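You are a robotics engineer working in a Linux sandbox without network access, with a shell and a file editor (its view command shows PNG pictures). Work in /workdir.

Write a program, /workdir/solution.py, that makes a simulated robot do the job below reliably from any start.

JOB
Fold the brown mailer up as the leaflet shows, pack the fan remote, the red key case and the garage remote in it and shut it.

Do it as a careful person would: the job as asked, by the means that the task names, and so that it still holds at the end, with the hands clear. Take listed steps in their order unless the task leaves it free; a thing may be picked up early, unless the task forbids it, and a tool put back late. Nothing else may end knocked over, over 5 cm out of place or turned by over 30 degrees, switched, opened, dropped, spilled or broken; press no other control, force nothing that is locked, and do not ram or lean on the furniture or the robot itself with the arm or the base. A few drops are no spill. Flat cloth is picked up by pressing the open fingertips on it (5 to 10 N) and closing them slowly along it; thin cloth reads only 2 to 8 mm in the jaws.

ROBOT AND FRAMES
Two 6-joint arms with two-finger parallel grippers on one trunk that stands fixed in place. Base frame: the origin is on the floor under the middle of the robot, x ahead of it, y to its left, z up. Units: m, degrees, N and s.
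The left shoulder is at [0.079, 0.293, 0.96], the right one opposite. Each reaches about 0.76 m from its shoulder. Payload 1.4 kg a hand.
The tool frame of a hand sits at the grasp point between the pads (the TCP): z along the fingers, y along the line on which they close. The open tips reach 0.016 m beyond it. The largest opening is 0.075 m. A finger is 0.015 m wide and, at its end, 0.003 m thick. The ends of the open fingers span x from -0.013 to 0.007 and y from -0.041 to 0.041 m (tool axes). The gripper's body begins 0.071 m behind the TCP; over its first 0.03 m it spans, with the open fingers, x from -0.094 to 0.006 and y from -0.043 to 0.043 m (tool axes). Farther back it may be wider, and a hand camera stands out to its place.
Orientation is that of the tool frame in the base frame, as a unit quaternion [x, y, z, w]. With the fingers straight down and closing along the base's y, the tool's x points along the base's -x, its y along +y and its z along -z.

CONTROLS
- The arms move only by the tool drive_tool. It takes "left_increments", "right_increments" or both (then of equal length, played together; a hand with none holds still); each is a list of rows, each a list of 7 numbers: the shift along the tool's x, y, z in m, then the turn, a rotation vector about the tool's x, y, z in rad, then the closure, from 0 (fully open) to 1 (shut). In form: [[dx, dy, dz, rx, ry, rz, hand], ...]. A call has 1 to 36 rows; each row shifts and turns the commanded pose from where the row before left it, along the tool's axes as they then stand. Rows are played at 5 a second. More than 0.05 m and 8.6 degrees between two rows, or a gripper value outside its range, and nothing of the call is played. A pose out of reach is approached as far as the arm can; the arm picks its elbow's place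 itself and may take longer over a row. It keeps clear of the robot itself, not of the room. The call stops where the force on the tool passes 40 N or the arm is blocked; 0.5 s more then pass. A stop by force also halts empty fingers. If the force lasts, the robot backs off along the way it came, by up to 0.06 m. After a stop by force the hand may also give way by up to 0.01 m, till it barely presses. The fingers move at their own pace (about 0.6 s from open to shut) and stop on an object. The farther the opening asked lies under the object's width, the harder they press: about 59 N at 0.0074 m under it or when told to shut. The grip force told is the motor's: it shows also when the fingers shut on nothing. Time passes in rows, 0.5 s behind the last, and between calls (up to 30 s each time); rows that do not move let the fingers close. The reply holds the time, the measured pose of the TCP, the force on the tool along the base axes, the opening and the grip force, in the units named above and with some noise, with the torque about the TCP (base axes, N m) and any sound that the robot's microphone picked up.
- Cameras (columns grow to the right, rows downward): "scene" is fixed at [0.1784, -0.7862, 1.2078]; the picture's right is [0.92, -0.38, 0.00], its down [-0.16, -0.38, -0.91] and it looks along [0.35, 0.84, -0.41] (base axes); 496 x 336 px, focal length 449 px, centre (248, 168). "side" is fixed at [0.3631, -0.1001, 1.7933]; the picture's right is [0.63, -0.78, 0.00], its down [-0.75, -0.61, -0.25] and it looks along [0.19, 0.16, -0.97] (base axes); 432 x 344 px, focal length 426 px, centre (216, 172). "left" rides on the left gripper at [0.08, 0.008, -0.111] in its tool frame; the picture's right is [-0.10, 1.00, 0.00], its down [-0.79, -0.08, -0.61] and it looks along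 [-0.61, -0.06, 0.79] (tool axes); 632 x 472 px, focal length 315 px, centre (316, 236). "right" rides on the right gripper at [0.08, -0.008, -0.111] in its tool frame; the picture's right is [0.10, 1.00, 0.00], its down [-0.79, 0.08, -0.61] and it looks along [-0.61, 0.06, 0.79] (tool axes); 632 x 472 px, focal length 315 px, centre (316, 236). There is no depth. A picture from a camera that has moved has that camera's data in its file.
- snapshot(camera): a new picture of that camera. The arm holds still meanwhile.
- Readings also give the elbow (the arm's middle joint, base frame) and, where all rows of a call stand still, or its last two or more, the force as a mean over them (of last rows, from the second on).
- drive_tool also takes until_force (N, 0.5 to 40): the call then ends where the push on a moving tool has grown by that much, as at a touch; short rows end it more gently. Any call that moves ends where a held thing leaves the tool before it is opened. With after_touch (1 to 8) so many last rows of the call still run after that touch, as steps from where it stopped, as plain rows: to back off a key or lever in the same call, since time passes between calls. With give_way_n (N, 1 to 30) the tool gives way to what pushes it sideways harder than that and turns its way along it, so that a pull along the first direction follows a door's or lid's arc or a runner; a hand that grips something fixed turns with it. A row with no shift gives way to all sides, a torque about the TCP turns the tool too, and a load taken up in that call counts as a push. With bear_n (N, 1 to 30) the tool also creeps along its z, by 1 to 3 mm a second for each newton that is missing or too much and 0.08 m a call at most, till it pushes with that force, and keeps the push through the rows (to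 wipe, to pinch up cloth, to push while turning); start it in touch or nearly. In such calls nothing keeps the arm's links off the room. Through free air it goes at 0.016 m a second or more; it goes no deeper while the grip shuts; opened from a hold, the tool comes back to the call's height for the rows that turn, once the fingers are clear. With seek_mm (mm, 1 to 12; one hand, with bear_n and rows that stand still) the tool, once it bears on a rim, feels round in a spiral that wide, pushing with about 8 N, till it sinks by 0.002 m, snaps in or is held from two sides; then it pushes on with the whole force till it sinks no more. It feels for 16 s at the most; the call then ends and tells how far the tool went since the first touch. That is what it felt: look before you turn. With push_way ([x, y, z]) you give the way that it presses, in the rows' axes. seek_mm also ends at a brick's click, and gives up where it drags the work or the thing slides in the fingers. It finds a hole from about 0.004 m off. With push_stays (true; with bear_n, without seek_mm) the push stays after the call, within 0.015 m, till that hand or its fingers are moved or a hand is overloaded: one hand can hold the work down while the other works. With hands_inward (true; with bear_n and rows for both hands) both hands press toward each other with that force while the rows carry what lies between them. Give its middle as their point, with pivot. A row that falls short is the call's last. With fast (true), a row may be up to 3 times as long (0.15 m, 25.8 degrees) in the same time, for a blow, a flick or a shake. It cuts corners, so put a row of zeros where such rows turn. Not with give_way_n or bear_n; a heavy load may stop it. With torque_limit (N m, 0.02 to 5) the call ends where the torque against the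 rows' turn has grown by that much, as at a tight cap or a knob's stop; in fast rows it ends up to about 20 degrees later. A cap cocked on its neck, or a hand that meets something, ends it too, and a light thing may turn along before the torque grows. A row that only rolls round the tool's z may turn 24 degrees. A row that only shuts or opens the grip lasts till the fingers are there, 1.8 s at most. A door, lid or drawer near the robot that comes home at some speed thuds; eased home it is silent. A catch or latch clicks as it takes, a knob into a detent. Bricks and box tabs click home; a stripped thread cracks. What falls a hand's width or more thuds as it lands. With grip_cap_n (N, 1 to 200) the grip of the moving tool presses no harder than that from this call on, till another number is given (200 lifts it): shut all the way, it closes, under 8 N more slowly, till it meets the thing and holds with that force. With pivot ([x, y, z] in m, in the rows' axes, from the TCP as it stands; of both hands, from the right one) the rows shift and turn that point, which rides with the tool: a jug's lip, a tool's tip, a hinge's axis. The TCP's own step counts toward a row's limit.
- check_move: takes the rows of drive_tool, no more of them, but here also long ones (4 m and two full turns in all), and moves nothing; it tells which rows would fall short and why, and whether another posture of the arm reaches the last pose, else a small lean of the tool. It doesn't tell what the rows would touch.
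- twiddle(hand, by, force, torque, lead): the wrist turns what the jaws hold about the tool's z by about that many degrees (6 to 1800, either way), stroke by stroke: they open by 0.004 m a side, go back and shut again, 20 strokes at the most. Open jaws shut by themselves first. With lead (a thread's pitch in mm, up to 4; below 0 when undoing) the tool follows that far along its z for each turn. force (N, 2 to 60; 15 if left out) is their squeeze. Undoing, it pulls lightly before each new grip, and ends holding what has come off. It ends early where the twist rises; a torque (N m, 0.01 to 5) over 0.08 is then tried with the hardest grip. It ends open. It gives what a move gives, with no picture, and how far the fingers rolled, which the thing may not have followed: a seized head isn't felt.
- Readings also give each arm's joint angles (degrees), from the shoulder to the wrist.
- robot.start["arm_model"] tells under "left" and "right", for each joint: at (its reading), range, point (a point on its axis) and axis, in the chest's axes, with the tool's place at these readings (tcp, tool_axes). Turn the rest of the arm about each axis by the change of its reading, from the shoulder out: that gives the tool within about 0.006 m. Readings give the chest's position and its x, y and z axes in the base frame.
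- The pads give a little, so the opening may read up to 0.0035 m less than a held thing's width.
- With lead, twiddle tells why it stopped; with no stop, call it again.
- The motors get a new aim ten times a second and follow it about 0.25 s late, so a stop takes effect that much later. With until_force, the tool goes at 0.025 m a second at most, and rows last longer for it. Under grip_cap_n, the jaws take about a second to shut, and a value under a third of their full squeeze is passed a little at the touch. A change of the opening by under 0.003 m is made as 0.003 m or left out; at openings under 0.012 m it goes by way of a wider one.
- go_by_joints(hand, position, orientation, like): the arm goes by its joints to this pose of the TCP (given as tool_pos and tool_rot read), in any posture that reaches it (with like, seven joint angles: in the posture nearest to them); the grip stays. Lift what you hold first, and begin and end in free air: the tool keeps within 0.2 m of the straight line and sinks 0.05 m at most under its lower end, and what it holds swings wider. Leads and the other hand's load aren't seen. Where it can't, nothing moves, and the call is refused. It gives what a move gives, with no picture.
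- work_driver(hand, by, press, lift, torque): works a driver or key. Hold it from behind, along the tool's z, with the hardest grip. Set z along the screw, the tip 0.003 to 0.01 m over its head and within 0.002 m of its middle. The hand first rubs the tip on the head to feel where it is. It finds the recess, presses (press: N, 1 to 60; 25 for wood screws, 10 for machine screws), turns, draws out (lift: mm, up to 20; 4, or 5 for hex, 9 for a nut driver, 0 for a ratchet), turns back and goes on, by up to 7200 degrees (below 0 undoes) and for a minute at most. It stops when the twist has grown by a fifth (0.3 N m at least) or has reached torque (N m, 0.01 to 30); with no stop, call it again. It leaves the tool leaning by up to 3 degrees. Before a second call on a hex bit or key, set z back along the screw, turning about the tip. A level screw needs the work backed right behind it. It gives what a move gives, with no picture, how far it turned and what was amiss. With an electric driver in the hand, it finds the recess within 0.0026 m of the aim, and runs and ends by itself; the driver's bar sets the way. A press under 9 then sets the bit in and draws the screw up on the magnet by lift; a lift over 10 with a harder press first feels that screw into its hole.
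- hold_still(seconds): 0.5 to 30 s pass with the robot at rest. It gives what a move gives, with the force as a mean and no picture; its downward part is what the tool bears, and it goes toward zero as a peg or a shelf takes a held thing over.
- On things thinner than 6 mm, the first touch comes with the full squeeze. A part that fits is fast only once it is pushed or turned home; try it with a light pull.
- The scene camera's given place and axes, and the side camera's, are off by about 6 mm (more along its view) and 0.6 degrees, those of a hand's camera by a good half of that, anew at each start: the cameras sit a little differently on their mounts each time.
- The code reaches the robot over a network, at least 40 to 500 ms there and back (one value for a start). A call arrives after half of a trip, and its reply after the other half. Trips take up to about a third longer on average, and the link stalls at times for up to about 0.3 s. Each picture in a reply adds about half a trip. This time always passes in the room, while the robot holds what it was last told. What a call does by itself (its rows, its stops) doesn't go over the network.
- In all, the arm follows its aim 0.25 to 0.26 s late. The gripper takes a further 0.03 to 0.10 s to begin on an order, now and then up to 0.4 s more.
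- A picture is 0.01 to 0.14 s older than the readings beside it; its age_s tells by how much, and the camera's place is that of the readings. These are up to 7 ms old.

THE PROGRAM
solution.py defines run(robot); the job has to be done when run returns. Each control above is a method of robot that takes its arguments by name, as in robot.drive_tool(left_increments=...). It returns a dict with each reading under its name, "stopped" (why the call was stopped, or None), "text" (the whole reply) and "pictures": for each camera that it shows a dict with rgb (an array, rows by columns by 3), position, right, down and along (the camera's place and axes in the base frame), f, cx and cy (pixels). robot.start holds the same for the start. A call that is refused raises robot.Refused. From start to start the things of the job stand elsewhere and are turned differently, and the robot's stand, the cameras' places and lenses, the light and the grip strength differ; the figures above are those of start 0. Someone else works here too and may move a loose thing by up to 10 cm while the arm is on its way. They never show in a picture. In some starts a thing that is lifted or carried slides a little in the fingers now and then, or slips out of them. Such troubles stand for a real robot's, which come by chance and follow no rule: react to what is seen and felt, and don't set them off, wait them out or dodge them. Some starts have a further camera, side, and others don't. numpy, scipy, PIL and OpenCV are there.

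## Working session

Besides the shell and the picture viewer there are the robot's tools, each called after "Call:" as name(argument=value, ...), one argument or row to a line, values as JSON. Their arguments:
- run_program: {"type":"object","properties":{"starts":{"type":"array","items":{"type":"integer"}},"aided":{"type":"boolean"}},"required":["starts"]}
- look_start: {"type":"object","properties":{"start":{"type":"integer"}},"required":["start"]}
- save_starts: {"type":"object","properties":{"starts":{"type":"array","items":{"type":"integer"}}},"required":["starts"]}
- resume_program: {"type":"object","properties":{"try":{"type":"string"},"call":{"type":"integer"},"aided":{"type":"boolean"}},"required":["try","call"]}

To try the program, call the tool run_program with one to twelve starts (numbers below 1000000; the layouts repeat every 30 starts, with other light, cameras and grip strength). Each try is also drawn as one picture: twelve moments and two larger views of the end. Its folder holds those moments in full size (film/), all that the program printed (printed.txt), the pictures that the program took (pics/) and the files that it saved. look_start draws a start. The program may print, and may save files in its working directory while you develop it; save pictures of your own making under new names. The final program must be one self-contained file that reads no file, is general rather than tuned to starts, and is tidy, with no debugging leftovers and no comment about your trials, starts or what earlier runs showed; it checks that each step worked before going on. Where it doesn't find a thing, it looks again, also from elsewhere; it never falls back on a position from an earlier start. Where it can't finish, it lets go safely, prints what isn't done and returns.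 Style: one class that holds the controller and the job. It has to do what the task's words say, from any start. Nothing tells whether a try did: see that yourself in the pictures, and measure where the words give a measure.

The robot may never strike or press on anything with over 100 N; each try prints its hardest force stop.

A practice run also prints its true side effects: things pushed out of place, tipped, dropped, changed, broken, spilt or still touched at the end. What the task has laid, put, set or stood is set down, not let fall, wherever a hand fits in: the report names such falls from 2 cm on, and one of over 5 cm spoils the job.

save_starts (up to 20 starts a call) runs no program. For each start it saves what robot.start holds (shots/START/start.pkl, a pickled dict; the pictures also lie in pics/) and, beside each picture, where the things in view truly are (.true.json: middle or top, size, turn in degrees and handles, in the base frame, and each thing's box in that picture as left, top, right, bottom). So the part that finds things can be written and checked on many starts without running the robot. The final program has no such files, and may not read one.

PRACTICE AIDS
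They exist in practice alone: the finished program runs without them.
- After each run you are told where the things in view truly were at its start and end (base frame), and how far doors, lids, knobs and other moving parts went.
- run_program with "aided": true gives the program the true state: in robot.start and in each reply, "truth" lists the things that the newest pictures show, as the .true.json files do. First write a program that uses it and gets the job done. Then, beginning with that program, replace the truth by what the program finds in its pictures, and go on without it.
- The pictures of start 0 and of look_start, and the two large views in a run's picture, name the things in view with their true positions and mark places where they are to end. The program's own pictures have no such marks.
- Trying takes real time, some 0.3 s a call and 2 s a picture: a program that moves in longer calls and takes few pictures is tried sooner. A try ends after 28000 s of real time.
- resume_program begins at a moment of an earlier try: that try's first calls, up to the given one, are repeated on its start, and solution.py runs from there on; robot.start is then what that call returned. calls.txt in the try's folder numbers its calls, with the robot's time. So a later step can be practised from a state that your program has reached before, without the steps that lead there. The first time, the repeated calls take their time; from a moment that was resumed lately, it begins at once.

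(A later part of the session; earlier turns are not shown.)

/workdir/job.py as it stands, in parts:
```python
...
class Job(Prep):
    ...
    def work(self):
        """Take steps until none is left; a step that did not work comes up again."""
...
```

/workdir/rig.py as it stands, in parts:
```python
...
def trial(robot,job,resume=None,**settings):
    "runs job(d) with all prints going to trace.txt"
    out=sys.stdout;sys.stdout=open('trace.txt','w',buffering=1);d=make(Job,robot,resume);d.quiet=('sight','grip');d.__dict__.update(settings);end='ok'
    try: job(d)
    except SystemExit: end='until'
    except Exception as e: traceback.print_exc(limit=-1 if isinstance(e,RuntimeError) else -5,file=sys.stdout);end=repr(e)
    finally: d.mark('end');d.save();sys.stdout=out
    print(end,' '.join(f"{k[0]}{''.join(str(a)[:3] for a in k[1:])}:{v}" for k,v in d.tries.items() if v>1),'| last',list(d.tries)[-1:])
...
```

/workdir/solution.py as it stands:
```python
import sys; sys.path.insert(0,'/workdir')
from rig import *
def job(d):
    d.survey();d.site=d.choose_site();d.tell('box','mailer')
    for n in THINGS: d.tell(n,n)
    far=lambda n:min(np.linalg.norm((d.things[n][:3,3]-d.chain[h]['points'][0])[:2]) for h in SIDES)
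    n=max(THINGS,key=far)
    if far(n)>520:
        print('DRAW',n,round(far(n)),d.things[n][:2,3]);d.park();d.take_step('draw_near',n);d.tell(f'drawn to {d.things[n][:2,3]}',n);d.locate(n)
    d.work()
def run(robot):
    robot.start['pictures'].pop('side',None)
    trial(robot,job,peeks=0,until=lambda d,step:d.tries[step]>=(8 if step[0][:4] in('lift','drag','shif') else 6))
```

Call:
run_program(
  starts=[0,6,9,15,19,23,26,29],
  aided=true,
)

```text
start 0: the program ran to its end; ended at 281 s after 178 calls; force stops 0; side effects: parcel on the floor; picture: runs/103_start0/film.png
truly, at the start (base frame, m): brown mailer middle [0.464, 0.022, 0.741], turned -70.0 degrees; fan remote middle [0.676, 0.229, 0.748], turned -110.0 degrees; brown mailer inside top [0.467, 0.024, 0.743], turned -70.0 degrees; red key case middle [0.539, -0.32, 0.748], turned 126.0 degrees; garage remote middle [0.455, 0.303, 0.748], turned 173.0 degrees; brown mailer left wall top middle [0.41, 0.173, 0.741], turned to 0.0 degrees (shut 90.0, open 0.0); brown mailer left inner wall middle [0.398, 0.205, 0.741], turned to 0.0 degrees (shut 90.0, open 0.0); brown mailer left front ear middle [0.34, 0.101, 0.741], turned to -0.0 degrees (shut 90.0, open 0.0); brown mailer left outer wall middle [0.421, 0.14, 0.741], turned to -0.0 degrees (shut 90.0, open 0.0); brown mailer left back ear middle [0.508, 0.162, 0.741], turned to 0.0 degrees (shut 90.0, open 0.0); brown mailer front wall middle [0.379, -0.008, 0.741], turned to 0.0 degrees (shut 90.0, open 0.0); brown mailer back wall middle [0.549, 0.053, 0.741], turned to -0.0 degrees (shut 90.0, open 0.0); brown mailer right front ear middle [0.419, -0.117, 0.741], turned to -0.0 degrees (shut 90.0, open 0.0); brown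 mailer left lid wing middle [0.597, 0.183, 0.741], turned to 0.0 degrees (shut 90.0, open 0.0); brown mailer lid middle [0.633, 0.083, 0.741], turned to -0.0 degrees (shut 90.0, open 0.0); brown mailer right outer wall middle [0.506, -0.095, 0.741], turned to -0.0 degrees (shut 90.0, open 0.0)
truly, at the end (base frame, m): brown mailer middle [0.389, -0.062, 0.047], turned -76.0 degrees; fan remote middle [0.623, 0.296, 0.748], turned -104.0 degrees; brown mailer inside top [0.393, -0.061, 0.045], turned -76.0 degrees; red key case middle [0.54, -0.32, 0.748], turned 125.0 degrees; garage remote middle [0.455, 0.303, 0.748], turned 173.0 degrees; pod dome middle [0.56, -0.48, 0.756], turned -90.0 degrees; herb garden deck middle [0.45, -0.595, 0.755], turned -90.0 degrees; pod dome middle [0.56, -0.552, 0.756], turned -90.0 degrees; pod dome middle [0.632, -0.48, 0.756], turned -90.0 degrees; pod dome middle [0.56, -0.624, 0.756], turned -90.0 degrees; pod dome middle [0.632, -0.552, 0.756], turned -90.0 degrees
truly, parts that move: brown mailer left wall top turns from 90 (shut) to 0 (open) degrees: 0 at the start, 0 to 0.1 on the way, 0.1 at the end; brown mailer left inner wall turns from 90 (shut) to 0 (open) degrees: 0 at the start, 0 to 0 on the way, -0 at the end; brown mailer left front ear turns from 90 (shut) to 0 (open) degrees: -0 at the start, -0 to -0 on the way, -0 at the end; brown mailer left outer wall turns from 90 (shut) to 0 (open) degrees: -0 at the start, -0 to 2 on the way, 0 at the end; brown mailer left back ear turns from 90 (shut) to 0 (open) degrees: 0 at the start, -1.3 to 0 on the way, -1.3 at the end; brown mailer front wall turns from 90 (shut) to 0 (open) degrees: 0 at the start, 0 to 0 on the way, -0 at the end; brown mailer back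 wall turns from 90 (shut) to 0 (open) degrees: -0 at the start, -0 to 111.3 on the way, 53 at the end; brown mailer right front ear turns from 90 (shut) to 0 (open) degrees: -0 at the start, -0 to -0 on the way, -0 at the end
RuntimeError('the mailer was lost from sight') lift_back:2 | last [('lift_front',)]

start 6: the program ran to its end; ended at 1302 s after 713 calls; force stops 0; side effects: none; picture: runs/103_start6/film.png
truly, at the start (base frame, m): brown mailer middle [0.417, -0.066, 0.741], turned -68.0 degrees; fan remote middle [0.436, 0.257, 0.748], turned -15.0 degrees; brown mailer inside top [0.421, -0.065, 0.743], turned -68.0 degrees; red key case middle [0.585, -0.41, 0.748], turned 128.0 degrees; garage remote middle [0.472, 0.157, 0.748], turned 114.0 degrees; brown mailer right front ear middle [0.378, -0.207, 0.741], turned to -0.0 degrees (shut 90.0, open 0.0); brown mailer front wall middle [0.334, -0.1, 0.741], turned to 0.0 degrees (shut 90.0, open 0.0); brown mailer right outer wall middle [0.464, -0.182, 0.741], turned to -0.0 degrees (shut 90.0, open 0.0); brown mailer right wall top middle [0.477, -0.214, 0.741], turned to 0.0 degrees (shut 90.0, open 0.0); brown mailer right inner wall middle [0.49, -0.246, 0.741], turned to 0.0 degrees (shut 90.0, open 0.0); brown mailer right back ear middle [0.544, -0.14, 0.741], turned to 0.0 degrees (shut 90.0, open 0.0); brown mailer left front ear middle [0.291, 0.008, 0.741], turned to -0.0 degrees (shut 90.0, open 0.0); brown mailer back wall middle [0.501, -0.032, 0.741], turned to -0.0 degrees (shut 90.0, open 0.0); brown mailer left outer wall middle [0.37, 0.05, 0.741], turned to -0.0 degrees (shut 90.0, open 0.0); brown mailer left wall top middle [0.357, 0.082, 0.741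], turned to 0.0 degrees (shut 90.0, open 0.0); brown mailer left back ear middle [0.456, 0.075, 0.741], turned to 0.0 degrees (shut 90.0, open 0.0)
truly, at the end (base frame, m): brown mailer middle [0.406, -0.028, 0.741], turned -90.0 degrees; fan remote middle [0.41, 0.024, 0.751], turned 90.0 degrees; brown mailer inside top [0.41, -0.028, 0.743], turned -90.0 degrees; red key case middle [0.408, -0.085, 0.751], turned 87.0 degrees; garage remote middle [0.411, -0.026, 0.751], turned 88.0 degrees; brown mailer right wall top middle [0.406, -0.118, 0.805], turned to 90.2 degrees (shut 90.0, open 0.0); brown mailer right front ear middle [0.373, -0.118, 0.772], turned to 89.5 degrees (shut 90.0, open 0.0); brown mailer left wall top middle [0.407, 0.062, 0.805], turned to 89.2 degrees (shut 90.0, open 0.0); brown mailer right outer wall middle [0.406, -0.122, 0.773], turned to 89.6 degrees (shut 90.0, open 0.0); brown mailer right lid wing middle [0.406, -0.111, 0.779], turned to 89.1 degrees (shut 90.0, open 0.0); brown mailer right inner wall middle [0.406, -0.115, 0.773], turned to 89.2 degrees (shut 90.0, open 0.0); brown mailer left front ear middle [0.374, 0.062, 0.772], turned to 89.6 degrees (shut 90.0, open 0.0); brown mailer left outer wall middle [0.407, 0.065, 0.773], turned to 89.6 degrees (shut 90.0, open 0.0); brown mailer right back ear middle [0.438, -0.118, 0.771], turned to 89.5 degrees (shut 90.0, open 0.0); brown mailer left inner wall middle [0.407, 0.058, 0.774], turned to 90.2 degrees (shut 90.0, open 0.0); brown mailer left lid wing middle [0.408, 0.054, 0.779], turned to 90.5 degrees (shut 90.0, open 0.0)
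truly, parts that move: brown mailer right front ear turns from 90 (shut) to 0 (open) degrees: -0 at the start, -0 to 163.2 on the way, 89.5 at the end; brown mailer front wall turns from 90 (shut) to 0 (open) degrees: 0 at the start, 0 to 105.7 on the way, 89.2 at the end; brown mailer right outer wall turns from 90 (shut) to 0 (open) degrees: -0 at the start, -0.3 to 96.5 on the way, 89.6 at the end; brown mailer right wall top turns from 90 (shut) to 0 (open) degrees: 0 at the start, -1.3 to 94.1 on the way, 90.2 at the end; brown mailer right inner wall turns from 90 (shut) to 0 (open) degrees: 0 at the start, 0 to 136.8 on the way, 89.2 at the end; brown mailer right back ear turns from 90 (shut) to 0 (open) degrees: 0 at the start, 0 to 160.1 on the way, 89.5 at the end; brown mailer left front ear turns from 90 (shut) to 0 (open) degrees: -0 at the start, -0 to 170.9 on the way, 89.6 at the end; brown mailer back wall turns from 90 (shut) to 0 (open) degrees: -0 at the start, -0 to 113.1 on the way, 91.2 at the end
ok drag:2 lift_back:2 crease_flap:2 | last [('shut_lid',)]

start 9: the program ran to its end; ended at 1177 s after 692 calls; force stops 0; side effects: none; picture: runs/103_start9/film.png
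truly, at the start (base frame, m): brown mailer middle [0.421, 0.134, 0.741], turned -90.0 degrees; fan remote middle [0.643, 0.306, 0.748], turned -150.0 degrees; brown mailer inside top [0.425, 0.134, 0.743], turned -90.0 degrees; red key case middle [0.524, -0.229, 0.748], turned 35.0 degrees; garage remote middle [0.362, 0.422, 0.748], turned 65.0 degrees; brown mailer left front ear middle [0.332, 0.251, 0.741], turned to -0.0 degrees (shut 90.0, open 0.0); brown mailer right front ear middle [0.332, 0.018, 0.741], turned to -0.0 degrees (shut 90.0, open 0.0); brown mailer left wall top middle [0.422, 0.294, 0.741], turned to 0.0 degrees (shut 90.0, open 0.0); brown mailer left inner wall middle [0.422, 0.328, 0.741], turned to 0.0 degrees (shut 90.0, open 0.0); brown mailer left outer wall middle [0.422, 0.259, 0.741], turned to -0.0 degrees (shut 90.0, open 0.0); brown mailer right wall top middle [0.421, -0.026, 0.741], turned to 0.0 degrees (shut 90.0, open 0.0); brown mailer right inner wall middle [0.421, -0.06, 0.741], turned to 0.0 degrees (shut 90.0, open 0.0); brown mailer right outer wall middle [0.421, 0.009, 0.741], turned to -0.0 degrees (shut 90.0, open 0.0); brown mailer front wall middle [0.331, 0.135, 0.741], turned to 0.0 degrees (shut 90.0, open 0.0); brown mailer left back ear middle [0.511, 0.25, 0.741], turned to 0.0 degrees (shut 90.0, open 0.0); brown mailer right back ear middle [0.51, 0.018, 0.741], turned to 0.0 degrees (shut 90.0, open 0.0)
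truly, at the end (base frame, m): brown mailer middle [0.414, -0.023, 0.741], turned -86.0 degrees; fan remote middle [0.412, 0.03, 0.751], turned -86.0 degrees; red key case middle [0.417, -0.072, 0.751], turned 94.0 degrees; garage remote middle [0.424, -0.019, 0.751], turned 94.0 degrees; brown mailer right wall top middle [0.42, -0.113, 0.805], turned to 90.3 degrees (shut 90.0, open 0.0); brown mailer right outer wall middle [0.42, -0.116, 0.773], turned to 89.6 degrees (shut 90.0, open 0.0); brown mailer left wall top middle [0.407, 0.067, 0.805], turned to 90.3 degrees (shut 90.0, open 0.0); brown mailer right lid wing middle [0.42, -0.105, 0.779], turned to 90.0 degrees (shut 90.0, open 0.0); brown mailer right inner wall middle [0.42, -0.109, 0.773], turned to 89.0 degrees (shut 90.0, open 0.0); brown mailer left front ear middle [0.374, 0.065, 0.772], turned to 89.5 degrees (shut 90.0, open 0.0); brown mailer left outer wall middle [0.407, 0.07, 0.773], turned to 89.6 degrees (shut 90.0, open 0.0); brown mailer right back ear middle [0.452, -0.11, 0.771], turned to 89.5 degrees (shut 90.0, open 0.0); brown mailer left lid wing middle [0.408, 0.059, 0.779], turned to 89.1 degrees (shut 90.0, open 0.0); brown mailer left inner wall middle [0.407, 0.063, 0.773], turned to 89.0 degrees (shut 90.0, open 0.0); brown mailer left back ear middle [0.439, 0.069, 0.771], turned to 89.5 degrees (shut 90.0, open 0.0); brown mailer front wall middle [0.354, -0.027, 0.773], turned to 89.2 degrees (shut 90.0, open 0.0)
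truly, parts that move: brown mailer left front ear turns from 90 (shut) to 0 (open) degrees: -0 at the start, -0 to 172 on the way, 89.5 at the end; brown mailer right front ear turns from 90 (shut) to 0 (open) degrees: -0 at the start, -0 to 159.4 on the way, 89.5 at the end; brown mailer left wall top turns from 90 (shut) to 0 (open) degrees: 0 at the start, -4 to 94.3 on the way, 90.3 at the end; brown mailer left inner wall turns from 90 (shut) to 0 (open) degrees: 0 at the start, 0 to 136.7 on the way, 89 at the end; brown mailer left outer wall turns from 90 (shut) to 0 (open) degrees: -0 at the start, -0.6 to 95.9 on the way, 89.6 at the end; brown mailer right wall top turns from 90 (shut) to 0 (open) degrees: 0 at the start, -1.2 to 94.1 on the way, 90.3 at the end; brown mailer right inner wall turns from 90 (shut) to 0 (open) degrees: 0 at the start, 0 to 133.6 on the way, 89 at the end; brown mailer right outer wall turns from 90 (shut) to 0 (open) degrees: -0 at the start, -0.3 to 98.7 on the way, 89.6 at the end
ok drag:2 lift_back:2 packred:2 | last [('shut_lid',)]

start 15: the program ran to its end; ended at 1449 s after 703 calls; force stops 0; side effects: none; picture: runs/103_start15/film.png
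truly, at the start (base frame, m): brown mailer middle [0.423, -0.064, 0.741], turned -56.0 degrees; fan remote middle [0.561, 0.229, 0.748], turned -71.0 degrees; brown mailer inside top [0.426, -0.062, 0.743], turned -56.0 degrees; red key case middle [0.42, -0.401, 0.748], turned 1.0 degrees; garage remote middle [0.377, 0.295, 0.748], turned -164.0 degrees; brown mailer right front ear middle [0.414, -0.21, 0.741], turned to -0.0 degrees (shut 90.0, open 0.0); brown mailer front wall middle [0.348, -0.114, 0.741], turned to 0.0 degrees (shut 90.0, open 0.0); brown mailer left inner wall middle [0.315, 0.097, 0.741], turned to 0.0 degrees (shut 90.0, open 0.0); brown mailer left wall top middle [0.334, 0.069, 0.741], turned to 0.0 degrees (shut 90.0, open 0.0); brown mailer left outer wall middle [0.353, 0.04, 0.741], turned to -0.0 degrees (shut 90.0, open 0.0); brown mailer right outer wall middle [0.493, -0.168, 0.741], turned to -0.0 degrees (shut 90.0, open 0.0); brown mailer left back ear middle [0.432, 0.082, 0.741], turned to 0.0 degrees (shut 90.0, open 0.0); brown mailer right wall top middle [0.513, -0.197, 0.741], turned to 0.0 degrees (shut 90.0, open 0.0); brown mailer left front ear middle [0.284, -0.017, 0.741], turned to -0.0 degrees (shut 90.0, open 0.0); brown mailer right inner wall middle [0.532, -0.225, 0.741], turned to 0.0 degrees (shut 90.0, open 0.0); brown mailer left lid wing middle [0.514, 0.124, 0.741], turned to 0.0 degrees (shut 90.0, open 0.0)
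truly, at the end (base frame, m): brown mailer middle [0.414, -0.037, 0.741], turned -85.0 degrees; fan remote middle [0.409, 0.015, 0.751], turned -87.0 degrees; brown mailer inside top [0.418, -0.037, 0.743], turned -85.0 degrees; red key case middle [0.404, -0.088, 0.751], turned -87.0 degrees; garage remote middle [0.427, -0.034, 0.751], turned -85.0 degrees; brown mailer right wall top middle [0.423, -0.127, 0.805], turned to 90.4 degrees (shut 90.0, open 0.0); brown mailer right lid wing middle [0.418, -0.119, 0.801], turned to 88.7 degrees (shut 90.0, open 0.0); brown mailer left wall top middle [0.406, 0.053, 0.805], turned to 90.0 degrees (shut 90.0, open 0.0); brown mailer left lid wing middle [0.403, 0.044, 0.801], turned to 91.2 degrees (shut 90.0, open 0.0); brown mailer right outer wall middle [0.423, -0.13, 0.773], turned to 89.6 degrees (shut 90.0, open 0.0); brown mailer left front ear middle [0.373, 0.05, 0.772], turned to 89.5 degrees (shut 90.0, open 0.0); brown mailer left outer wall middle [0.406, 0.056, 0.773], turned to 89.6 degrees (shut 90.0, open 0.0); brown mailer left inner wall middle [0.406, 0.049, 0.774], turned to 89.4 degrees (shut 90.0, open 0.0); brown mailer right back ear middle [0.455, -0.124, 0.772], turned to 89.5 degrees (shut 90.0, open 0.0); brown mailer tuck flap middle [0.362, -0.042, 0.813], turned to 101.9 degrees (shut 90.0, open 0.0); brown mailer left back ear middle [0.439, 0.056, 0.772], turned to 89.5 degrees (shut 90.0, open 0.0)
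truly, parts that move: brown mailer right front ear turns from 90 (shut) to 0 (open) degrees: -0 at the start, -0 to 156.9 on the way, 89.5 at the end; brown mailer front wall turns from 90 (shut) to 0 (open) degrees: 0 at the start, 0 to 106.6 on the way, 89.5 at the end; brown mailer left inner wall turns from 90 (shut) to 0 (open) degrees: 0 at the start, 0 to 135.7 on the way, 89.4 at the end; brown mailer left wall top turns from 90 (shut) to 0 (open) degrees: 0 at the start, -1.2 to 94.1 on the way, 90 at the end; brown mailer left outer wall turns from 90 (shut) to 0 (open) degrees: -0 at the start, -0.1 to 93.5 on the way, 89.6 at the end; brown mailer right outer wall turns from 90 (shut) to 0 (open) degrees: -0 at the start, -0.1 to 95.9 on the way, 89.6 at the end; brown mailer left back ear turns from 90 (shut) to 0 (open) degrees: 0 at the start, 0 to 153 on the way, 89.5 at the end; brown mailer right wall top turns from 90 (shut) to 0 (open) degrees: 0 at the start, -2.2 to 94.5 on the way, 90.4 at the end
RuntimeError('shut_lid did not succeed') drag:3 lift_back:2 lift_front:2 shut_lid:6 | last [('shut_lid',)]

start 19: the program ran to its end; ended at 1496 s after 858 calls; force stops 0; side effects: none; picture: runs/103_start19/film.png
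truly, at the start (base frame, m): brown mailer middle [0.393, -0.092, 0.741], turned -120.0 degrees; fan remote middle [0.515, 0.257, 0.748], turned 120.0 degrees; brown mailer inside top [0.397, -0.094, 0.743], turned -120.0 degrees; red key case middle [0.357, -0.439, 0.748], turned 18.0 degrees; garage remote middle [0.365, 0.184, 0.748], turned 1.0 degrees; brown mailer right outer wall middle [0.331, -0.2, 0.741], turned to -0.0 degrees (shut 90.0, open 0.0); brown mailer right wall top middle [0.314, -0.231, 0.741], turned to 0.0 degrees (shut 90.0, open 0.0); brown mailer right back ear middle [0.413, -0.237, 0.741], turned to 0.0 degrees (shut 90.0, open 0.0); brown mailer right inner wall middle [0.297, -0.26, 0.741], turned to 0.0 degrees (shut 90.0, open 0.0); brown mailer left front ear middle [0.374, 0.053, 0.741], turned to -0.0 degrees (shut 90.0, open 0.0); brown mailer right front ear middle [0.258, -0.149, 0.741], turned to -0.0 degrees (shut 90.0, open 0.0); brown mailer back wall middle [0.472, -0.137, 0.741], turned to -0.0 degrees (shut 90.0, open 0.0); brown mailer front wall middle [0.315, -0.047, 0.741], turned to 0.0 degrees (shut 90.0, open 0.0); brown mailer right lid wing middle [0.498, -0.273, 0.741], turned to 0.0 degrees (shut 90.0, open 0.0); brown mailer left wall top middle [0.473, 0.047, 0.741], turned to 0.0 degrees (shut 90.0, open 0.0); brown mailer left outer wall middle [0.455, 0.017, 0.741], turned to -0.0 degrees (shut 90.0, open 0.0)
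truly, at the end (base frame, m): brown mailer middle [0.413, -0.02, 0.741], turned -90.0 degrees; fan remote middle [0.417, 0.029, 0.751], turned 90.0 degrees; brown mailer inside top [0.417, -0.02, 0.743], turned -90.0 degrees; red key case middle [0.413, -0.063, 0.751], turned 89.0 degrees; garage remote middle [0.431, -0.02, 0.751], turned 89.0 degrees; brown mailer right wall top middle [0.413, -0.11, 0.804], turned to 90.5 degrees (shut 90.0, open 0.0); brown mailer right front ear middle [0.38, -0.11, 0.772], turned to 89.5 degrees (shut 90.0, open 0.0); brown mailer right outer wall middle [0.413, -0.113, 0.773], turned to 89.6 degrees (shut 90.0, open 0.0); brown mailer right lid wing middle [0.414, -0.1, 0.779], turned to 92.7 degrees (shut 90.0, open 0.0); brown mailer right inner wall middle [0.413, -0.106, 0.773], turned to 88.9 degrees (shut 90.0, open 0.0); brown mailer left wall top middle [0.413, 0.071, 0.805], turned to 89.3 degrees (shut 90.0, open 0.0); brown mailer left front ear middle [0.38, 0.071, 0.772], turned to 89.5 degrees (shut 90.0, open 0.0); brown mailer left outer wall middle [0.413, 0.074, 0.773], turned to 89.6 degrees (shut 90.0, open 0.0); brown mailer left inner wall middle [0.413, 0.067, 0.774], turned to 90.1 degrees (shut 90.0, open 0.0); brown mailer left lid wing middle [0.414, 0.062, 0.779], turned to 91.6 degrees (shut 90.0, open 0.0); brown mailer left back ear middle [0.446, 0.071, 0.771], turned to 89.5 degrees (shut 90.0, open 0.0)
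truly, parts that move: brown mailer right outer wall turns from 90 (shut) to 0 (open) degrees: -0 at the start, -1.2 to 96.9 on the way, 89.6 at the end; brown mailer right wall top turns from 90 (shut) to 0 (open) degrees: 0 at the start, -2.4 to 94.6 on the way, 90.5 at the end; brown mailer right back ear turns from 90 (shut) to 0 (open) degrees: 0 at the start, 0 to 153.5 on the way, 89.7 at the end; brown mailer right inner wall turns from 90 (shut) to 0 (open) degrees: 0 at the start, 0 to 136 on the way, 88.9 at the end; brown mailer left front ear turns from 90 (shut) to 0 (open) degrees: -0 at the start, -0 to 169.6 on the way, 89.5 at the end; brown mailer right front ear turns from 90 (shut) to 0 (open) degrees: -0 at the start, -0 to 160.1 on the way, 89.5 at the end; brown mailer back wall turns from 90 (shut) to 0 (open) degrees: -0 at the start, -0 to 111.2 on the way, 91.2 at the end; brown mailer front wall turns from 90 (shut) to 0 (open) degrees: 0 at the start, 0 to 105.6 on the way, 89.2 at the end
ok drag:2 lift_back:4 lift_front:2 roll_side-1:3 packred:2 crease_flap:2 | last [('shut_lid',)]

start 23: the program ran to its end; ended at 1508 s after 867 calls; force stops 0; side effects: none; picture: runs/103_start23/film.png
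truly, at the start (base frame, m): brown mailer middle [0.328, -0.022, 0.741], turned -85.0 degrees; fan remote middle [0.474, 0.376, 0.748], turned -97.0 degrees; brown mailer inside top [0.332, -0.021, 0.743], turned -85.0 degrees; red key case middle [0.285, -0.339, 0.748], turned -145.0 degrees; garage remote middle [0.281, 0.281, 0.748], turned 52.0 degrees; brown mailer front wall middle [0.238, -0.03, 0.741], turned to 0.0 degrees (shut 90.0, open 0.0); brown mailer left inner wall middle [0.311, 0.172, 0.741], turned to 0.0 degrees (shut 90.0, open 0.0); brown mailer right front ear middle [0.249, -0.145, 0.741], turned to -0.0 degrees (shut 90.0, open 0.0); brown mailer left wall top middle [0.314, 0.138, 0.741], turned to 0.0 degrees (shut 90.0, open 0.0); brown mailer right outer wall middle [0.339, -0.146, 0.741], turned to -0.0 degrees (shut 90.0, open 0.0); brown mailer left outer wall middle [0.317, 0.103, 0.741], turned to -0.0 degrees (shut 90.0, open 0.0); brown mailer right wall top middle [0.342, -0.181, 0.741], turned to 0.0 degrees (shut 90.0, open 0.0); brown mailer left back ear middle [0.406, 0.102, 0.741], turned to 0.0 degrees (shut 90.0, open 0.0); brown mailer left front ear middle [0.229, 0.086, 0.741], turned to -0.0 degrees (shut 90.0, open 0.0); brown mailer right inner wall middle [0.345, -0.215, 0.741], turned to 0.0 degrees (shut 90.0, open 0.0); brown mailer back wall middle [0.418, -0.014, 0.741], turned to -0.0 degrees (shut 90.0, open 0.0)
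truly, at the end (base frame, m): brown mailer middle [0.535, 0.022, 0.741], turned -82.0 degrees; fan remote middle [0.526, 0.078, 0.751], turned -82.0 degrees; brown mailer inside top [0.539, 0.022, 0.743], turned -82.0 degrees; red key case middle [0.533, -0.033, 0.751], turned -86.0 degrees; garage remote middle [0.544, 0.027, 0.751], turned 96.0 degrees; brown mailer left lid wing middle [0.521, 0.102, 0.817], turned to 91.5 degrees (shut 90.0, open 0.0); brown mailer left front ear middle [0.491, 0.107, 0.771], turned to 89.5 degrees (shut 90.0, open 0.0); brown mailer left wall top middle [0.523, 0.111, 0.805], turned to 88.5 degrees (shut 90.0, open 0.0); brown mailer tuck flap middle [0.47, 0.013, 0.862], turned to 45.7 degrees (shut 90.0, open 0.0); brown mailer left outer wall middle [0.523, 0.114, 0.773], turned to 89.6 degrees (shut 90.0, open 0.0); brown mailer left inner wall middle [0.524, 0.107, 0.774], turned to 90.8 degrees (shut 90.0, open 0.0); brown mailer left back ear middle [0.555, 0.115, 0.771], turned to 89.5 degrees (shut 90.0, open 0.0); brown mailer right front ear middle [0.515, -0.072, 0.771], turned to 89.5 degrees (shut 90.0, open 0.0); brown mailer right lid wing middle [0.542, -0.061, 0.817], turned to 88.2 degrees (shut 90.0, open 0.0); brown mailer front wall middle [0.477, 0.014, 0.773], turned to 90.9 degrees (shut 90.0, open 0.0); pod dome middle [0.41, -0.48, 0.756], turned -90.0 degrees
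truly, parts that move: brown mailer front wall turns from 90 (shut) to 0 (open) degrees: 0 at the start, 0 to 104.6 on the way, 90.9 at the end; brown mailer left inner wall turns from 90 (shut) to 0 (open) degrees: 0 at the start, 0 to 136.3 on the way, 90.8 at the end; brown mailer right front ear turns from 90 (shut) to 0 (open) degrees: -0 at the start, -0 to 162.9 on the way, 89.5 at the end; brown mailer left wall top turns from 90 (shut) to 0 (open) degrees: 0 at the start, -1.3 to 94.2 on the way, 88.5 at the end; brown mailer right outer wall turns from 90 (shut) to 0 (open) degrees: -0 at the start, -0.6 to 96.2 on the way, 89.6 at the end; brown mailer left outer wall turns from 90 (shut) to 0 (open) degrees: -0 at the start, -0.3 to 95.7 on the way, 89.6 at the end; brown mailer right wall top turns from 90 (shut) to 0 (open) degrees: 0 at the start, -1.1 to 94.2 on the way, 90.2 at the end; brown mailer left back ear turns from 90 (shut) to 0 (open) degrees: 0 at the start, 0 to 155.3 on the way, 89.5 at the end
RuntimeError('shut_lid did not succeed') drag:3 lift_back:3 lift_front:2 roll_side-1:2 packgar:2 crease_flap:2 shut_lid:6 | last [('shut_lid',)]

start 26: the program ran to its end; ended at 1596 s after 832 calls; force stops 0; side effects: none; picture: runs/103_start26/film.png
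truly, at the start (base frame, m): brown mailer middle [0.459, 0.017, 0.741], turned -96.0 degrees; fan remote middle [0.595, 0.283, 0.748], turned 73.0 degrees; brown mailer inside top [0.463, 0.017, 0.743], turned -96.0 degrees; red key case middle [0.685, -0.278, 0.748], turned -153.0 degrees; garage remote middle [0.657, 0.203, 0.748], turned 99.0 degrees; brown mailer right front ear middle [0.359, -0.09, 0.741], turned to -0.0 degrees (shut 90.0, open 0.0); brown mailer right outer wall middle [0.447, -0.107, 0.741], turned to -0.0 degrees (shut 90.0, open 0.0); brown mailer right wall top middle [0.444, -0.142, 0.741], turned to 0.0 degrees (shut 90.0, open 0.0); brown mailer front wall middle [0.37, 0.026, 0.741], turned to 0.0 degrees (shut 90.0, open 0.0); brown mailer right inner wall middle [0.44, -0.176, 0.741], turned to 0.0 degrees (shut 90.0, open 0.0); brown mailer right back ear middle [0.537, -0.107, 0.741], turned to 0.0 degrees (shut 90.0, open 0.0); brown mailer left front ear middle [0.382, 0.142, 0.741], turned to -0.0 degrees (shut 90.0, open 0.0); brown mailer back wall middle [0.55, 0.009, 0.741], turned to -0.0 degrees (shut 90.0, open 0.0); brown mailer left outer wall middle [0.472, 0.142, 0.741], turned to -0.0 degrees (shut 90.0, open 0.0); brown mailer right lid wing middle [0.628, -0.105, 0.741], turned to 0.0 degrees (shut 90.0, open 0.0); brown mailer left wall top middle [0.475, 0.176, 0.741], turned to 0.0 degrees (shut 90.0, open 0.0)
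truly, at the end (base frame, m): brown mailer middle [0.428, 0.032, 0.741], turned -88.0 degrees; fan remote middle [0.429, 0.089, 0.751], turned 88.0 degrees; brown mailer inside top [0.432, 0.032, 0.743], turned -88.0 degrees; red key case middle [0.429, -0.016, 0.751], turned -88.0 degrees; garage remote middle [0.431, 0.039, 0.751], turned 92.0 degrees; brown mailer left wall top middle [0.425, 0.122, 0.805], turned to 89.4 degrees (shut 90.0, open 0.0); brown mailer right wall top middle [0.431, -0.058, 0.805], turned to 89.8 degrees (shut 90.0, open 0.0); brown mailer left front ear middle [0.392, 0.121, 0.772], turned to 89.5 degrees (shut 90.0, open 0.0); brown mailer right front ear middle [0.398, -0.059, 0.772], turned to 89.5 degrees (shut 90.0, open 0.0); brown mailer left outer wall middle [0.425, 0.125, 0.773], turned to 89.6 degrees (shut 90.0, open 0.0); brown mailer left lid wing middle [0.426, 0.114, 0.779], turned to 89.1 degrees (shut 90.0, open 0.0); brown mailer left inner wall middle [0.425, 0.118, 0.774], turned to 89.9 degrees (shut 90.0, open 0.0); brown mailer right outer wall middle [0.432, -0.062, 0.773], turned to 89.6 degrees (shut 90.0, open 0.0); brown mailer right lid wing middle [0.432, -0.05, 0.779], turned to 90.3 degrees (shut 90.0, open 0.0); brown mailer right inner wall middle [0.431, -0.055, 0.774], turned to 89.5 degrees (shut 90.0, open 0.0); brown mailer left back ear middle [0.457, 0.123, 0.771], turned to 89.5 degrees (shut 90.0, open 0.0)
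truly, parts that move: brown mailer right front ear turns from 90 (shut) to 0 (open) degrees: -0 at the start, -0 to 160.8 on the way, 89.5 at the end; brown mailer right outer wall turns from 90 (shut) to 0 (open) degrees: -0 at the start, -0.3 to 90.5 on the way, 89.6 at the end; brown mailer right wall top turns from 90 (shut) to 0 (open) degrees: 0 at the start, -1.1 to 94.1 on the way, 89.8 at the end; brown mailer front wall turns from 90 (shut) to 0 (open) degrees: 0 at the start, 0 to 103.8 on the way, 89.2 at the end; brown mailer right inner wall turns from 90 (shut) to 0 (open) degrees: 0 at the start, 0 to 137.3 on the way, 89.5 at the end; brown mailer right back ear turns from 90 (shut) to 0 (open) degrees: 0 at the start, 0 to 152.7 on the way, 89.5 at the end; brown mailer left front ear turns from 90 (shut) to 0 (open) degrees: -0 at the start, -0 to 170.5 on the way, 89.5 at the end; brown mailer back wall turns from 90 (shut) to 0 (open) degrees: -0 at the start, -0 to 108.9 on the way, 91.2 at the end
ok lift_back:2 lift_side-1:2 lift_side1:2 raise_side-1:5 packgar:3 crease_flap:2 | last [('shut_lid',)]

start 29: the program ran to its end; ended at 1342 s after 745 calls; force stops 3, the hardest at 40 N; side effects: none; picture: runs/103_start29/film.png
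truly, at the start (base frame, m): brown mailer middle [0.484, 0.112, 0.741], turned -131.0 degrees; fan remote middle [0.677, 0.207, 0.748], turned 141.0 degrees; brown mailer inside top [0.487, 0.109, 0.743], turned -131.0 degrees; red key case middle [0.399, -0.327, 0.748], turned -169.0 degrees; garage remote middle [0.449, 0.332, 0.748], turned -107.0 degrees; brown mailer right inner wall middle [0.356, -0.034, 0.741], turned to 0.0 degrees (shut 90.0, open 0.0); brown mailer right wall top middle [0.378, -0.008, 0.741], turned to 0.0 degrees (shut 90.0, open 0.0); brown mailer right front ear middle [0.34, 0.084, 0.741], turned to -0.0 degrees (shut 90.0, open 0.0); brown mailer right outer wall middle [0.401, 0.018, 0.741], turned to -0.0 degrees (shut 90.0, open 0.0); brown mailer front wall middle [0.416, 0.172, 0.741], turned to 0.0 degrees (shut 90.0, open 0.0); brown mailer right back ear middle [0.474, -0.034, 0.741], turned to 0.0 degrees (shut 90.0, open 0.0); brown mailer left front ear middle [0.494, 0.258, 0.741], turned to -0.0 degrees (shut 90.0, open 0.0); brown mailer right lid wing middle [0.549, -0.086, 0.741], turned to 0.0 degrees (shut 90.0, open 0.0); brown mailer left outer wall middle [0.566, 0.206, 0.741], turned to -0.0 degrees (shut 90.0, open 0.0); brown mailer back wall middle [0.552, 0.052, 0.741], turned to -0.0 degrees (shut 90.0, open 0.0); brown mailer left wall top middle [0.589, 0.232, 0.741], turned to 0.0 degrees (shut 90.0, open 0.0)
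truly, at the end (base frame, m): brown mailer middle [0.419, 0.01, 0.741], turned -92.0 degrees; fan remote middle [0.418, 0.062, 0.751], turned 87.0 degrees; brown mailer inside top [0.423, 0.01, 0.743], turned -92.0 degrees; red key case middle [0.422, -0.041, 0.751], turned 90.0 degrees; garage remote middle [0.422, 0.01, 0.751], turned -93.0 degrees; brown mailer right wall top middle [0.416, -0.08, 0.804], turned to 90.5 degrees (shut 90.0, open 0.0); brown mailer right front ear middle [0.383, -0.079, 0.772], turned to 89.5 degrees (shut 90.0, open 0.0); brown mailer left wall top middle [0.423, 0.1, 0.804], turned to 90.9 degrees (shut 90.0, open 0.0); brown mailer right outer wall middle [0.416, -0.083, 0.773], turned to 89.6 degrees (shut 90.0, open 0.0); brown mailer right lid wing middle [0.417, -0.072, 0.779], turned to 90.3 degrees (shut 90.0, open 0.0); brown mailer left front ear middle [0.39, 0.101, 0.772], turned to 89.5 degrees (shut 90.0, open 0.0); brown mailer right inner wall middle [0.416, -0.076, 0.773], turned to 88.8 degrees (shut 90.0, open 0.0); brown mailer left outer wall middle [0.423, 0.103, 0.773], turned to 89.6 degrees (shut 90.0, open 0.0); brown mailer left lid wing middle [0.423, 0.092, 0.779], turned to 89.5 degrees (shut 90.0, open 0.0); brown mailer right back ear middle [0.448, -0.081, 0.771], turned to 89.5 degrees (shut 90.0, open 0.0); brown mailer left inner wall middle [0.422, 0.096, 0.773], turned to 88.5 degrees (shut 90.0, open 0.0)
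truly, parts that move: brown mailer right inner wall turns from 90 (shut) to 0 (open) degrees: 0 at the start, 0 to 135.7 on the way, 88.8 at the end; brown mailer right wall top turns from 90 (shut) to 0 (open) degrees: 0 at the start, -2.3 to 94.4 on the way, 90.5 at the end; brown mailer right front ear turns from 90 (shut) to 0 (open) degrees: -0 at the start, -0 to 162.3 on the way, 89.5 at the end; brown mailer right outer wall turns from 90 (shut) to 0 (open) degrees: -0 at the start, -0.2 to 94.6 on the way, 89.6 at the end; brown mailer front wall turns from 90 (shut) to 0 (open) degrees: 0 at the start, 0 to 102 on the way, 89.2 at the end; brown mailer right back ear turns from 90 (shut) to 0 (open) degrees: 0 at the start, -0.1 to 149.2 on the way, 89.5 at the end; brown mailer left front ear turns from 90 (shut) to 0 (open) degrees: -0 at the start, -0 to 172 on the way, 89.5 at the end; brown mailer right lid wing turns from 90 (shut) to 0 (open) degrees: 0 at the start, 0 to 154.1 on the way, 90.3 at the end
ok drag:3 lift_back:2 lift_front:4 lift_side1:2 | last [('shut_lid',)]
```

```bash
cd /workdir && cp old/c15b/solution_run102.py solution.py; cut -c1-190 runs/103_start0/trace.txt | head -70
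```

```text
  34 misfit {-1: np.float64(0.47355589658545266), 1: np.float64(0.42852711601734417)}
  38 seek fan remote [691.  238.2] 148
  38 seek red key case [ 556.2 -314.4] 127
  38 seek garage remote [467.4 310.1] 74
  38 edge 350.0 far 860.0 best 406
  38 box | err [ 0. -0.] 0.0
  38 fan remote | err [2.4 1.7] 0.3
  38 red key case | err [ 1.2 -1.1] -0.8
  38 garage remote | err [0.2 1. ] -0.0
DRAW fan remote 634 [691.  238.2]
== 00 draw_near fan remote call 39 t 43.2 real 45
  46 [26] t57 q477 [478.  28.] 20  | err [-0.  -0.3] -0.1
  47 drawn to [634.5 294.7] | err [-0.8 -8.5] -5.7
  49 locate fan remote [637.4 304. ] 66 | err [2.1 0.9] 0.7
== 01 drag call 49 t 59.9 real 58
  60 [34] t77 q361 [403. -15.] 2  | err [-0.5 -0.9] -0.2
== 02 lift_back call 61 t 80.6 real 83
  74 . pinch w 58.4 inside -0.9 -> 54.9
  80 [40] t112 q209 [403. -13.] 2 *BW12 RBE7 | err [ 0.9 -0.8] 0.5
  94 [46] t131 q307 [402. -14.] 2  ~BW12 | err [-0.2 -1.3] 0.5
== 03 lift_back call 95 t 134.8 real 143
  107 . pinch w 55.3 inside 2.1 -> 54.9
  113 [52] t160 q196 [402. -12.] 2 *BW23 | err [ 0.3 -0.6] -0.4
  127 [58] t180 q297 [402. -12.] 2  ~BW23 | err [ 0.5 -1.2] -0.4
== 04 raise_back call 128 t 183.5 real 196
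  WARN 134 STOOD -1 left
  137 . back
  145 [63] t224 q308 [404. -13.] 2  ~BW59 | err [ 0.5 -0.7] 0.4
== 05 lift_front call 146 t 227.6 real 243
  ! 156 heard: thud, thud
  158 . pinch w 44.1 inside -40.6 -> 43.7
  167 [69] t258 q-110 [241. 153.] 10 FW-1 BW74 LID-1 LFE2 LO1 RBE4 RO6 RW1 | err [-162.6  209. ] -4.3
  171 [72] t264 q19 [228. 208.] -180 FW18 BW59 LFE2 LO5 LT1 LI1 LW1 RBE3 RI1 RW1 | err [-175.4  264. ] -14.1
  174 [75] t273 q24 [228. 214.] -180 FW16 BW59 LFE2 LO1 LW1 RBE3 RI1 RW1 | err [-175.9  270.5] -14.0
  178 [77] t281 q22 [236. 262.] -180 FW-7 BW59 LFE3 LO1 LW1 RFE1 RBE3 RI1 RW1 | err [-167.7  317.8] -13.9
Traceback (most recent call last):
  File "/workdir/prep.py", line 152, in review
    raise RuntimeError('the mailer was lost from sight')
RuntimeError: the mailer was lost from sight
== end call 178 t 280.7 real 301
```

```bash
cd /workdir && for s in 15 23; do echo "#### $s"; awk '/crease_wing/{f=1} f' runs/103_start$s/trace.txt | cut -c1-170 | head -52; done
```

```text
#### 15
== 23 crease_wing 1 call 531 t 1047.5 real 1063
  547 . bent l tip[ 40 75 125] e[-1 -2 -1] r[-0 0 -1] F[-1 4 1] w2.4 g26 other[-4 0 -3]
  551 . wing 17.8
  559 [169] t1117 q352 [416. -15.] 5 *LW91 | err [-0.6 -0.6] 0.6
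== 24 crease_wing -1 call 560 t 1122.1 real 1167
  576 . bent r tip[ 41 -75 125] e[-0 2 -0] r[0 0 1] F[-3 -2 1] w2.4 g25 other[-0 1 -3]
  580 . wing 19.2
  588 [175] t1191 q388 [416. -13.] 6 LW91 *RW89 | err [-1.2 -1. ] 0.4
== 25 crease_flap call 589 t 1195.7 real 1266
  609 . bent r tip[ 66 -40 184] e[-0 0 2] r[0 0 0] F[-2 -2 2] w2.4 g25 other[-2 0 -2]
  614 . flap 24.4
  623 [181] t1268 q380 [417. -12.] 7 *TF83 LW91 RW89 | err [-0.5 -0.9] -0.0
== 26 shut_lid call 624 t 1272.7 real 1362
  630 . lid 12 push 0.9 w 24.9
  631 . lid 24 push 2.0 w 24.9
  632 . lid 36 push 2.4 w 25.2
  633 . lid 48 push 1.8 w 27.8
  634 . lid 58 push 1.4 w 27.8
  635 . lid 66 push 1.2 w 28.2
  636 . lid 72 push 1.1 w 28.6
  637 . lid 72 push 0.9 w 28.6
  640 . pressed r tip[-57 -6 75] e[ 5 -0 6] r[-0 -1 -0] F[-0 -2 20] w49.6 g0 other[ 1 0 -2]
  646 [186] t1317 q349 [423. -13.] 6 *LID66 *TF104(+10) LW91 RW89 | err [-1.4 -0.6] 0.7
== 27 shut_lid call 647 t 1322.4 real 1411
  654 . pressed r tip[-64 -9 73] e[-3 -3 4] r[-1 1 -0] F[-1 -2 22] w49.6 g0 other[ 1 1 -2]
  660 [192] t1348 q357 [423. -13.] 6 *LID70 *TF102(+22) LW91 RW89(+3) | err [-1.2 -0.6] 0.6
== 28 shut_lid call 661 t 1353.6 real 1436
  668 . pressed r tip[-68 -10 69] e[-6 -5 -0] r[-1 2 -0] F[-2 -1 23] w49.6 g0 other[ 0 1 -1]
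  674 [198] t1380 q353 [423. -13.] 6 *LID67 *TF103(+11) LW91 RW89(+7) | err [-1.1 -0.5] 0.6
== 29 shut_lid call 675 t 1385.2 real 1461
  682 . pressed r tip[-68 -11 69] e[-7 -5 -0] r[-1 2 -0] F[-1 -1 24] w49.6 g0 other[ 1 0 -2]
  688 [204] t1412 q362 [423. -12.] 6 *LID72 *TF102(+24) LW91 RW89(+10) | err [-1.1 -0.3] 0.6
== 30 shut_lid call 689 t 1417.2 real 1485
  696 . pressed r tip[-68 -11 69] e[-7 -6 0] r[-1 2 -0] F[-2 -2 24] w49.6 g0 other[ 1 2 -1]
  702 [210] t1443 q362 [424. -12.] 6 *LID71 *TF102(+22) LW91 RW89(+12) | err [-0.8 -0.5] 0.5
Traceback (most recent call last):
  File "/workdir/job.py", line 617, in work
    raise RuntimeError(f'{step[0]} did not succeed')
RuntimeError: shut_lid did not succeed
== end call 703 t 1448.8 real 1510
#### 23
== 27 crease_wing 1 call 636 t 1063.0 real 1127
  657 . bent l tip[ 38 77 124] e[-1 -1 -1] r[-0 -0 -0] F[-3 3 0] w2.3 g28 other[-1 -1 -1]
  661 . wing 17.8
  669 [203] t1128 q317 [409. -15.] -2 *LW92 | err [ 1.1 -1. ] 0.2
== 28 crease_wing -1 call 670 t 1131.5 real 1225
  692 . bent r tip[ 40 -74 125] e[-0 3 -0] r[0 0 1] F[-2 -2 0] w2.3 g28 other[-2 3 -2]
  696 . wing 19.5
  704 [209] t1198 q352 [409. -12.] -3 LW92 *RW87 | err [ 1.8 -1.1] -0.2
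== 29 crease_flap call 705 t 1201.2 real 1319
  WARN 718 UNREACH -3 ('right', array([ 14.,  40.,  46.,  88.,  51., -66.]))
  723 . bent r tip[ 67 -44 185] e[ 1 -4 2] r[-0 -0 -0] F[-1 -3 3] w2.3 g28 other[ 0 0 -1]
  728 . flap 25.2
  737 [215] t1265 q379 [409. -13.] -2 *TF75 LW92 RW87 | err [ 1.6 -1.5] 0.0
== 30 crease_flap call 738 t 1268.4 real 1409
  755 . flap 25.0
  764 [221] t1308 q386 [409. -12.] -2 *TF82 LW92 RW87 | err [ 1.1 -1.3] -0.0
== 31 shut_lid call 765 t 1311.8 real 1454
  771 . lid 12 push 1.5 w 25.0
  772 . lid 24 push 3.1 w 25.2
  773 . lid 36 push 1.5 w 25.0
  774 . lid 48 push 1.1 w 27.9
  775 . lid 58 push 0.8 w 27.9
  776 . lid 66 push 0.7 w 27.9
  777 . lid 72 push 0.8 w 31.1
  778 . lid 72 push 0.6 w 31.1
  781 . pressed r tip[-100 -45  27] e[-39 -40 -42] r[-9 9 -2] F[ 1 -0 1] w50.0 g0 other[-1 3 -0]
  787 [226] t1349 q343 [442.  -3.] 3 *LID39 *TF83 LW92 RW87 | err [ 1.2 -1.2] -0.3
== 32 shut_lid call 788 t 1354.7 real 1490
  WARN 789 UNREACH -3 ('right', array([  8.,  33.,  59.,  88.,  56., -83.]))
  794 . lid 48 push 0.1 w 27.1
  795 . lid 58 push 0.4 w 27.1
  796 . lid 66 push 0.5 w 30.2
  797 . lid 72 push 0.8 w 30.0
  798 . lid 72 push 0.8 w 30.0
  801 . pressed r tip[-61 -10 66] e[ 0 -4 -3] r[-1 -0 -0] F[ 2 0 17] w50.0 g0 other[-2 2 -1]
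  807 [231] t1386 q351 [454.  -1.] 4 *LID55 *TF59 LW92 RW88 | err [ 1.1 -1.1] 0.3
== 33 shut_lid call 808 t 1391.8 real 1530
  WARN 809 UNREACH -5 ('right', array([  8.,  36.,  55.,  88.,  56., -82.]))
  815 . lid 58 push 0.0 w 27.7
  816 . lid 66 push 0.1 w 30.9
  817 . lid 72 push 0.3 w 30.7
  818 . lid 72 push 0.2 w 30.9
  821 . pressed r tip[-65 -12 63] e[-3 -7 -6] r[-2 1 -0] F[-2 0 23] w50.4 g0 other[-1 2 -1]
  827 [237] t1425 q352 [469.   2.] 5 *LID55 *TF47 LW92 RW88 | err [ 0.6 -1. ] 0.2
== 34 shut_lid call 828 t 1430.2 real 1576
  WARN 829 UNREACH -7 ('right', array([  8.,  39.,  50.,  88.,  56., -82.]))
  834 . lid 58 push -0.1 w 29.0
  835 . lid 66 push -0.0 w 29.0
  836 . lid 72 push 0.1 w 29.0
  837 . lid 72 push 0.0 w 29.0
  840 . pressed r tip[-126 -52  4] e[-65 -46 -65] r[-12 14 -2] F[-1 -0 7] w50.4 g0 other[-1 3 -1]
  846 [242] t1463 q406 [511.  21.] 6 *LID44 *TF63 LW92 RW88 | err [ 1.8 -1. ] -0.1
```

```bash
cd /workdir && cat > solution.py <<'E'
import sys; sys.path.insert(0,'/workdir')
from rig import *
def job(d):
    d.always=('lid','flap','front','back');d.work()
def run(robot): trial(robot,job,resume=('103_start23','31'),peeks=('side','scene','left'),fines={},until=lambda d,step:True)
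E
grep -h "edge" runs/10[0-3]_start*/trace.txt runs/09[5-9]_start*/trace.txt -H | sed 's/runs.//; s/.trace.txt://' | awk '{print $1,$4,$6,$8}' | sort -t t -k3 -n | awk '{printf "%s | ", $0}'; echo; grep -n "pack" -A9 runs/103_start15/trace.txt | cut -c1-150 | head -40; sed -n 763,767p runs/103_start23/calls.txt | cut -c1-150
```

```text
095_start0 330.0 840.0 406 | 097_start0 330.0 840.0 406 | 103_start0 350.0 860.0 406 | 097_start1 235.0 740.0 406 | 097_start2 280.0 805.0 386 | 095_start3 255.0 735.0 408 | 097_start3 255.0 735.0 408 | 100_start4 295.0 820.0 400 | 095_start5 250.0 760.0 406 | 097_start5 250.0 760.0 406 | 100_start6 290.0 795.0 394 | 103_start6 305.0 800.0 400 | 100_start7 250.0 760.0 406 | 100_start8 240.0 740.0 406 | 101_start8 235.0 740.0 406 | 103_start9 305.0 815.0 400 | 100_start10 195.0 700.0 406 | 100_start11 240.0 730.0 406 | 095_start12 195.0 705.0 406 | 097_start12 200.0 705.0 406 | 095_start13 280.0 775.0 386 | 097_start13 280.0 775.0 386 | 100_start14 290.0 805.0 394 | 101_start14 290.0 805.0 394 | 103_start15 265.0 770.0 408 | 101_start16 250.0 760.0 406 | 100_start17 200.0 705.0 406 | 100_start18 285.0 805.0 390 | 101_start19 250.0 755.0 406 | 103_start19 245.0 745.0 406 | 100_start20 285.0 795.0 390 | 101_start21 190.0 710.0 406 | 095_start22 240.0 725.0 406 | 097_start22 240.0 730.0 406 | 101_start23 200.0 700.0 406 | 103_start23 195.0 690.0 402 | 101_start24 285.0 810.0 390 | 101_start25 290.0 810.0 394 | 101_start26 340.0 855.0 406 | 103_start26 320.0 825.0 406 | 101_start27 250.0 745.0 406 | 101_start28 200.0 705.0 406 | 101_start29 290.0 815.0 394 | 103_start29 305.0 815.0 400 | 
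87:== 20 pack fan remote call 444 t 902.5 real 952
88-  446 hover fan remote 34 1.9 0.8 | err [4.3 3. ] -0.2
89-  472 [152] t946 q328 [402. -11.] 1  | err [-1.2 -0.2] 0.1
90-  475 inbox fan remote 3673 .........................############ | err [7.5 1.1] 1.2
91:== 21 pack red key case call 476 t 954.3 real 992
92-  478 hover red key case 48 2.2 -0.2 | err [-0.6  0.9] 0.2
93-  497 [157] t990 q330 [416. -13.] 6  | err [-0.6 -0.2] 0.0
94-  500 inbox red key case 6923 ##############...........############ | err [ 5.9 -1.1] -1.9
95:== 22 pack garage remote call 501 t 998.6 real 1029
96-  503 hover garage remote 41 1.9 0.6 | err [-0.4  3.4] -0.1
97-  527 [162] t1039 q321 [416. -13.] 6  | err [-0.7 -0.3] 0.1
98-  530 inbox garage remote 10508 ##################################### | err [-5.6 -2.4] 1.0
99-== 23 crease_wing 1 call 531 t 1047.5 real 1063
100-  547 . bent l tip[ 40 75 125] e[-1 -2 -1] r[-0 0 -1] F[-1 4 1] w2.4 g26 other[-4 0 -3]
101-  551 . wing 17.8
102-  559 [169] t1117 q352 [416. -15.] 5 *LW91 | err [-0.6 -0.6] 0.6
103-== 24 crease_wing -1 call 560 t 1122.1 real 1167
104-  576 . bent r tip[ 41 -75 125] e[-0 2 -0] r[0 0 1] F[-3 -2 1] w2.4 g25 other[-0 1 -3]
763 1308.3 s snapshot
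764 1308.5 s snapshot
765 1311.8 s drive_tool
766 1314.6 s drive_tool
767 1314.7 s snapshot
```

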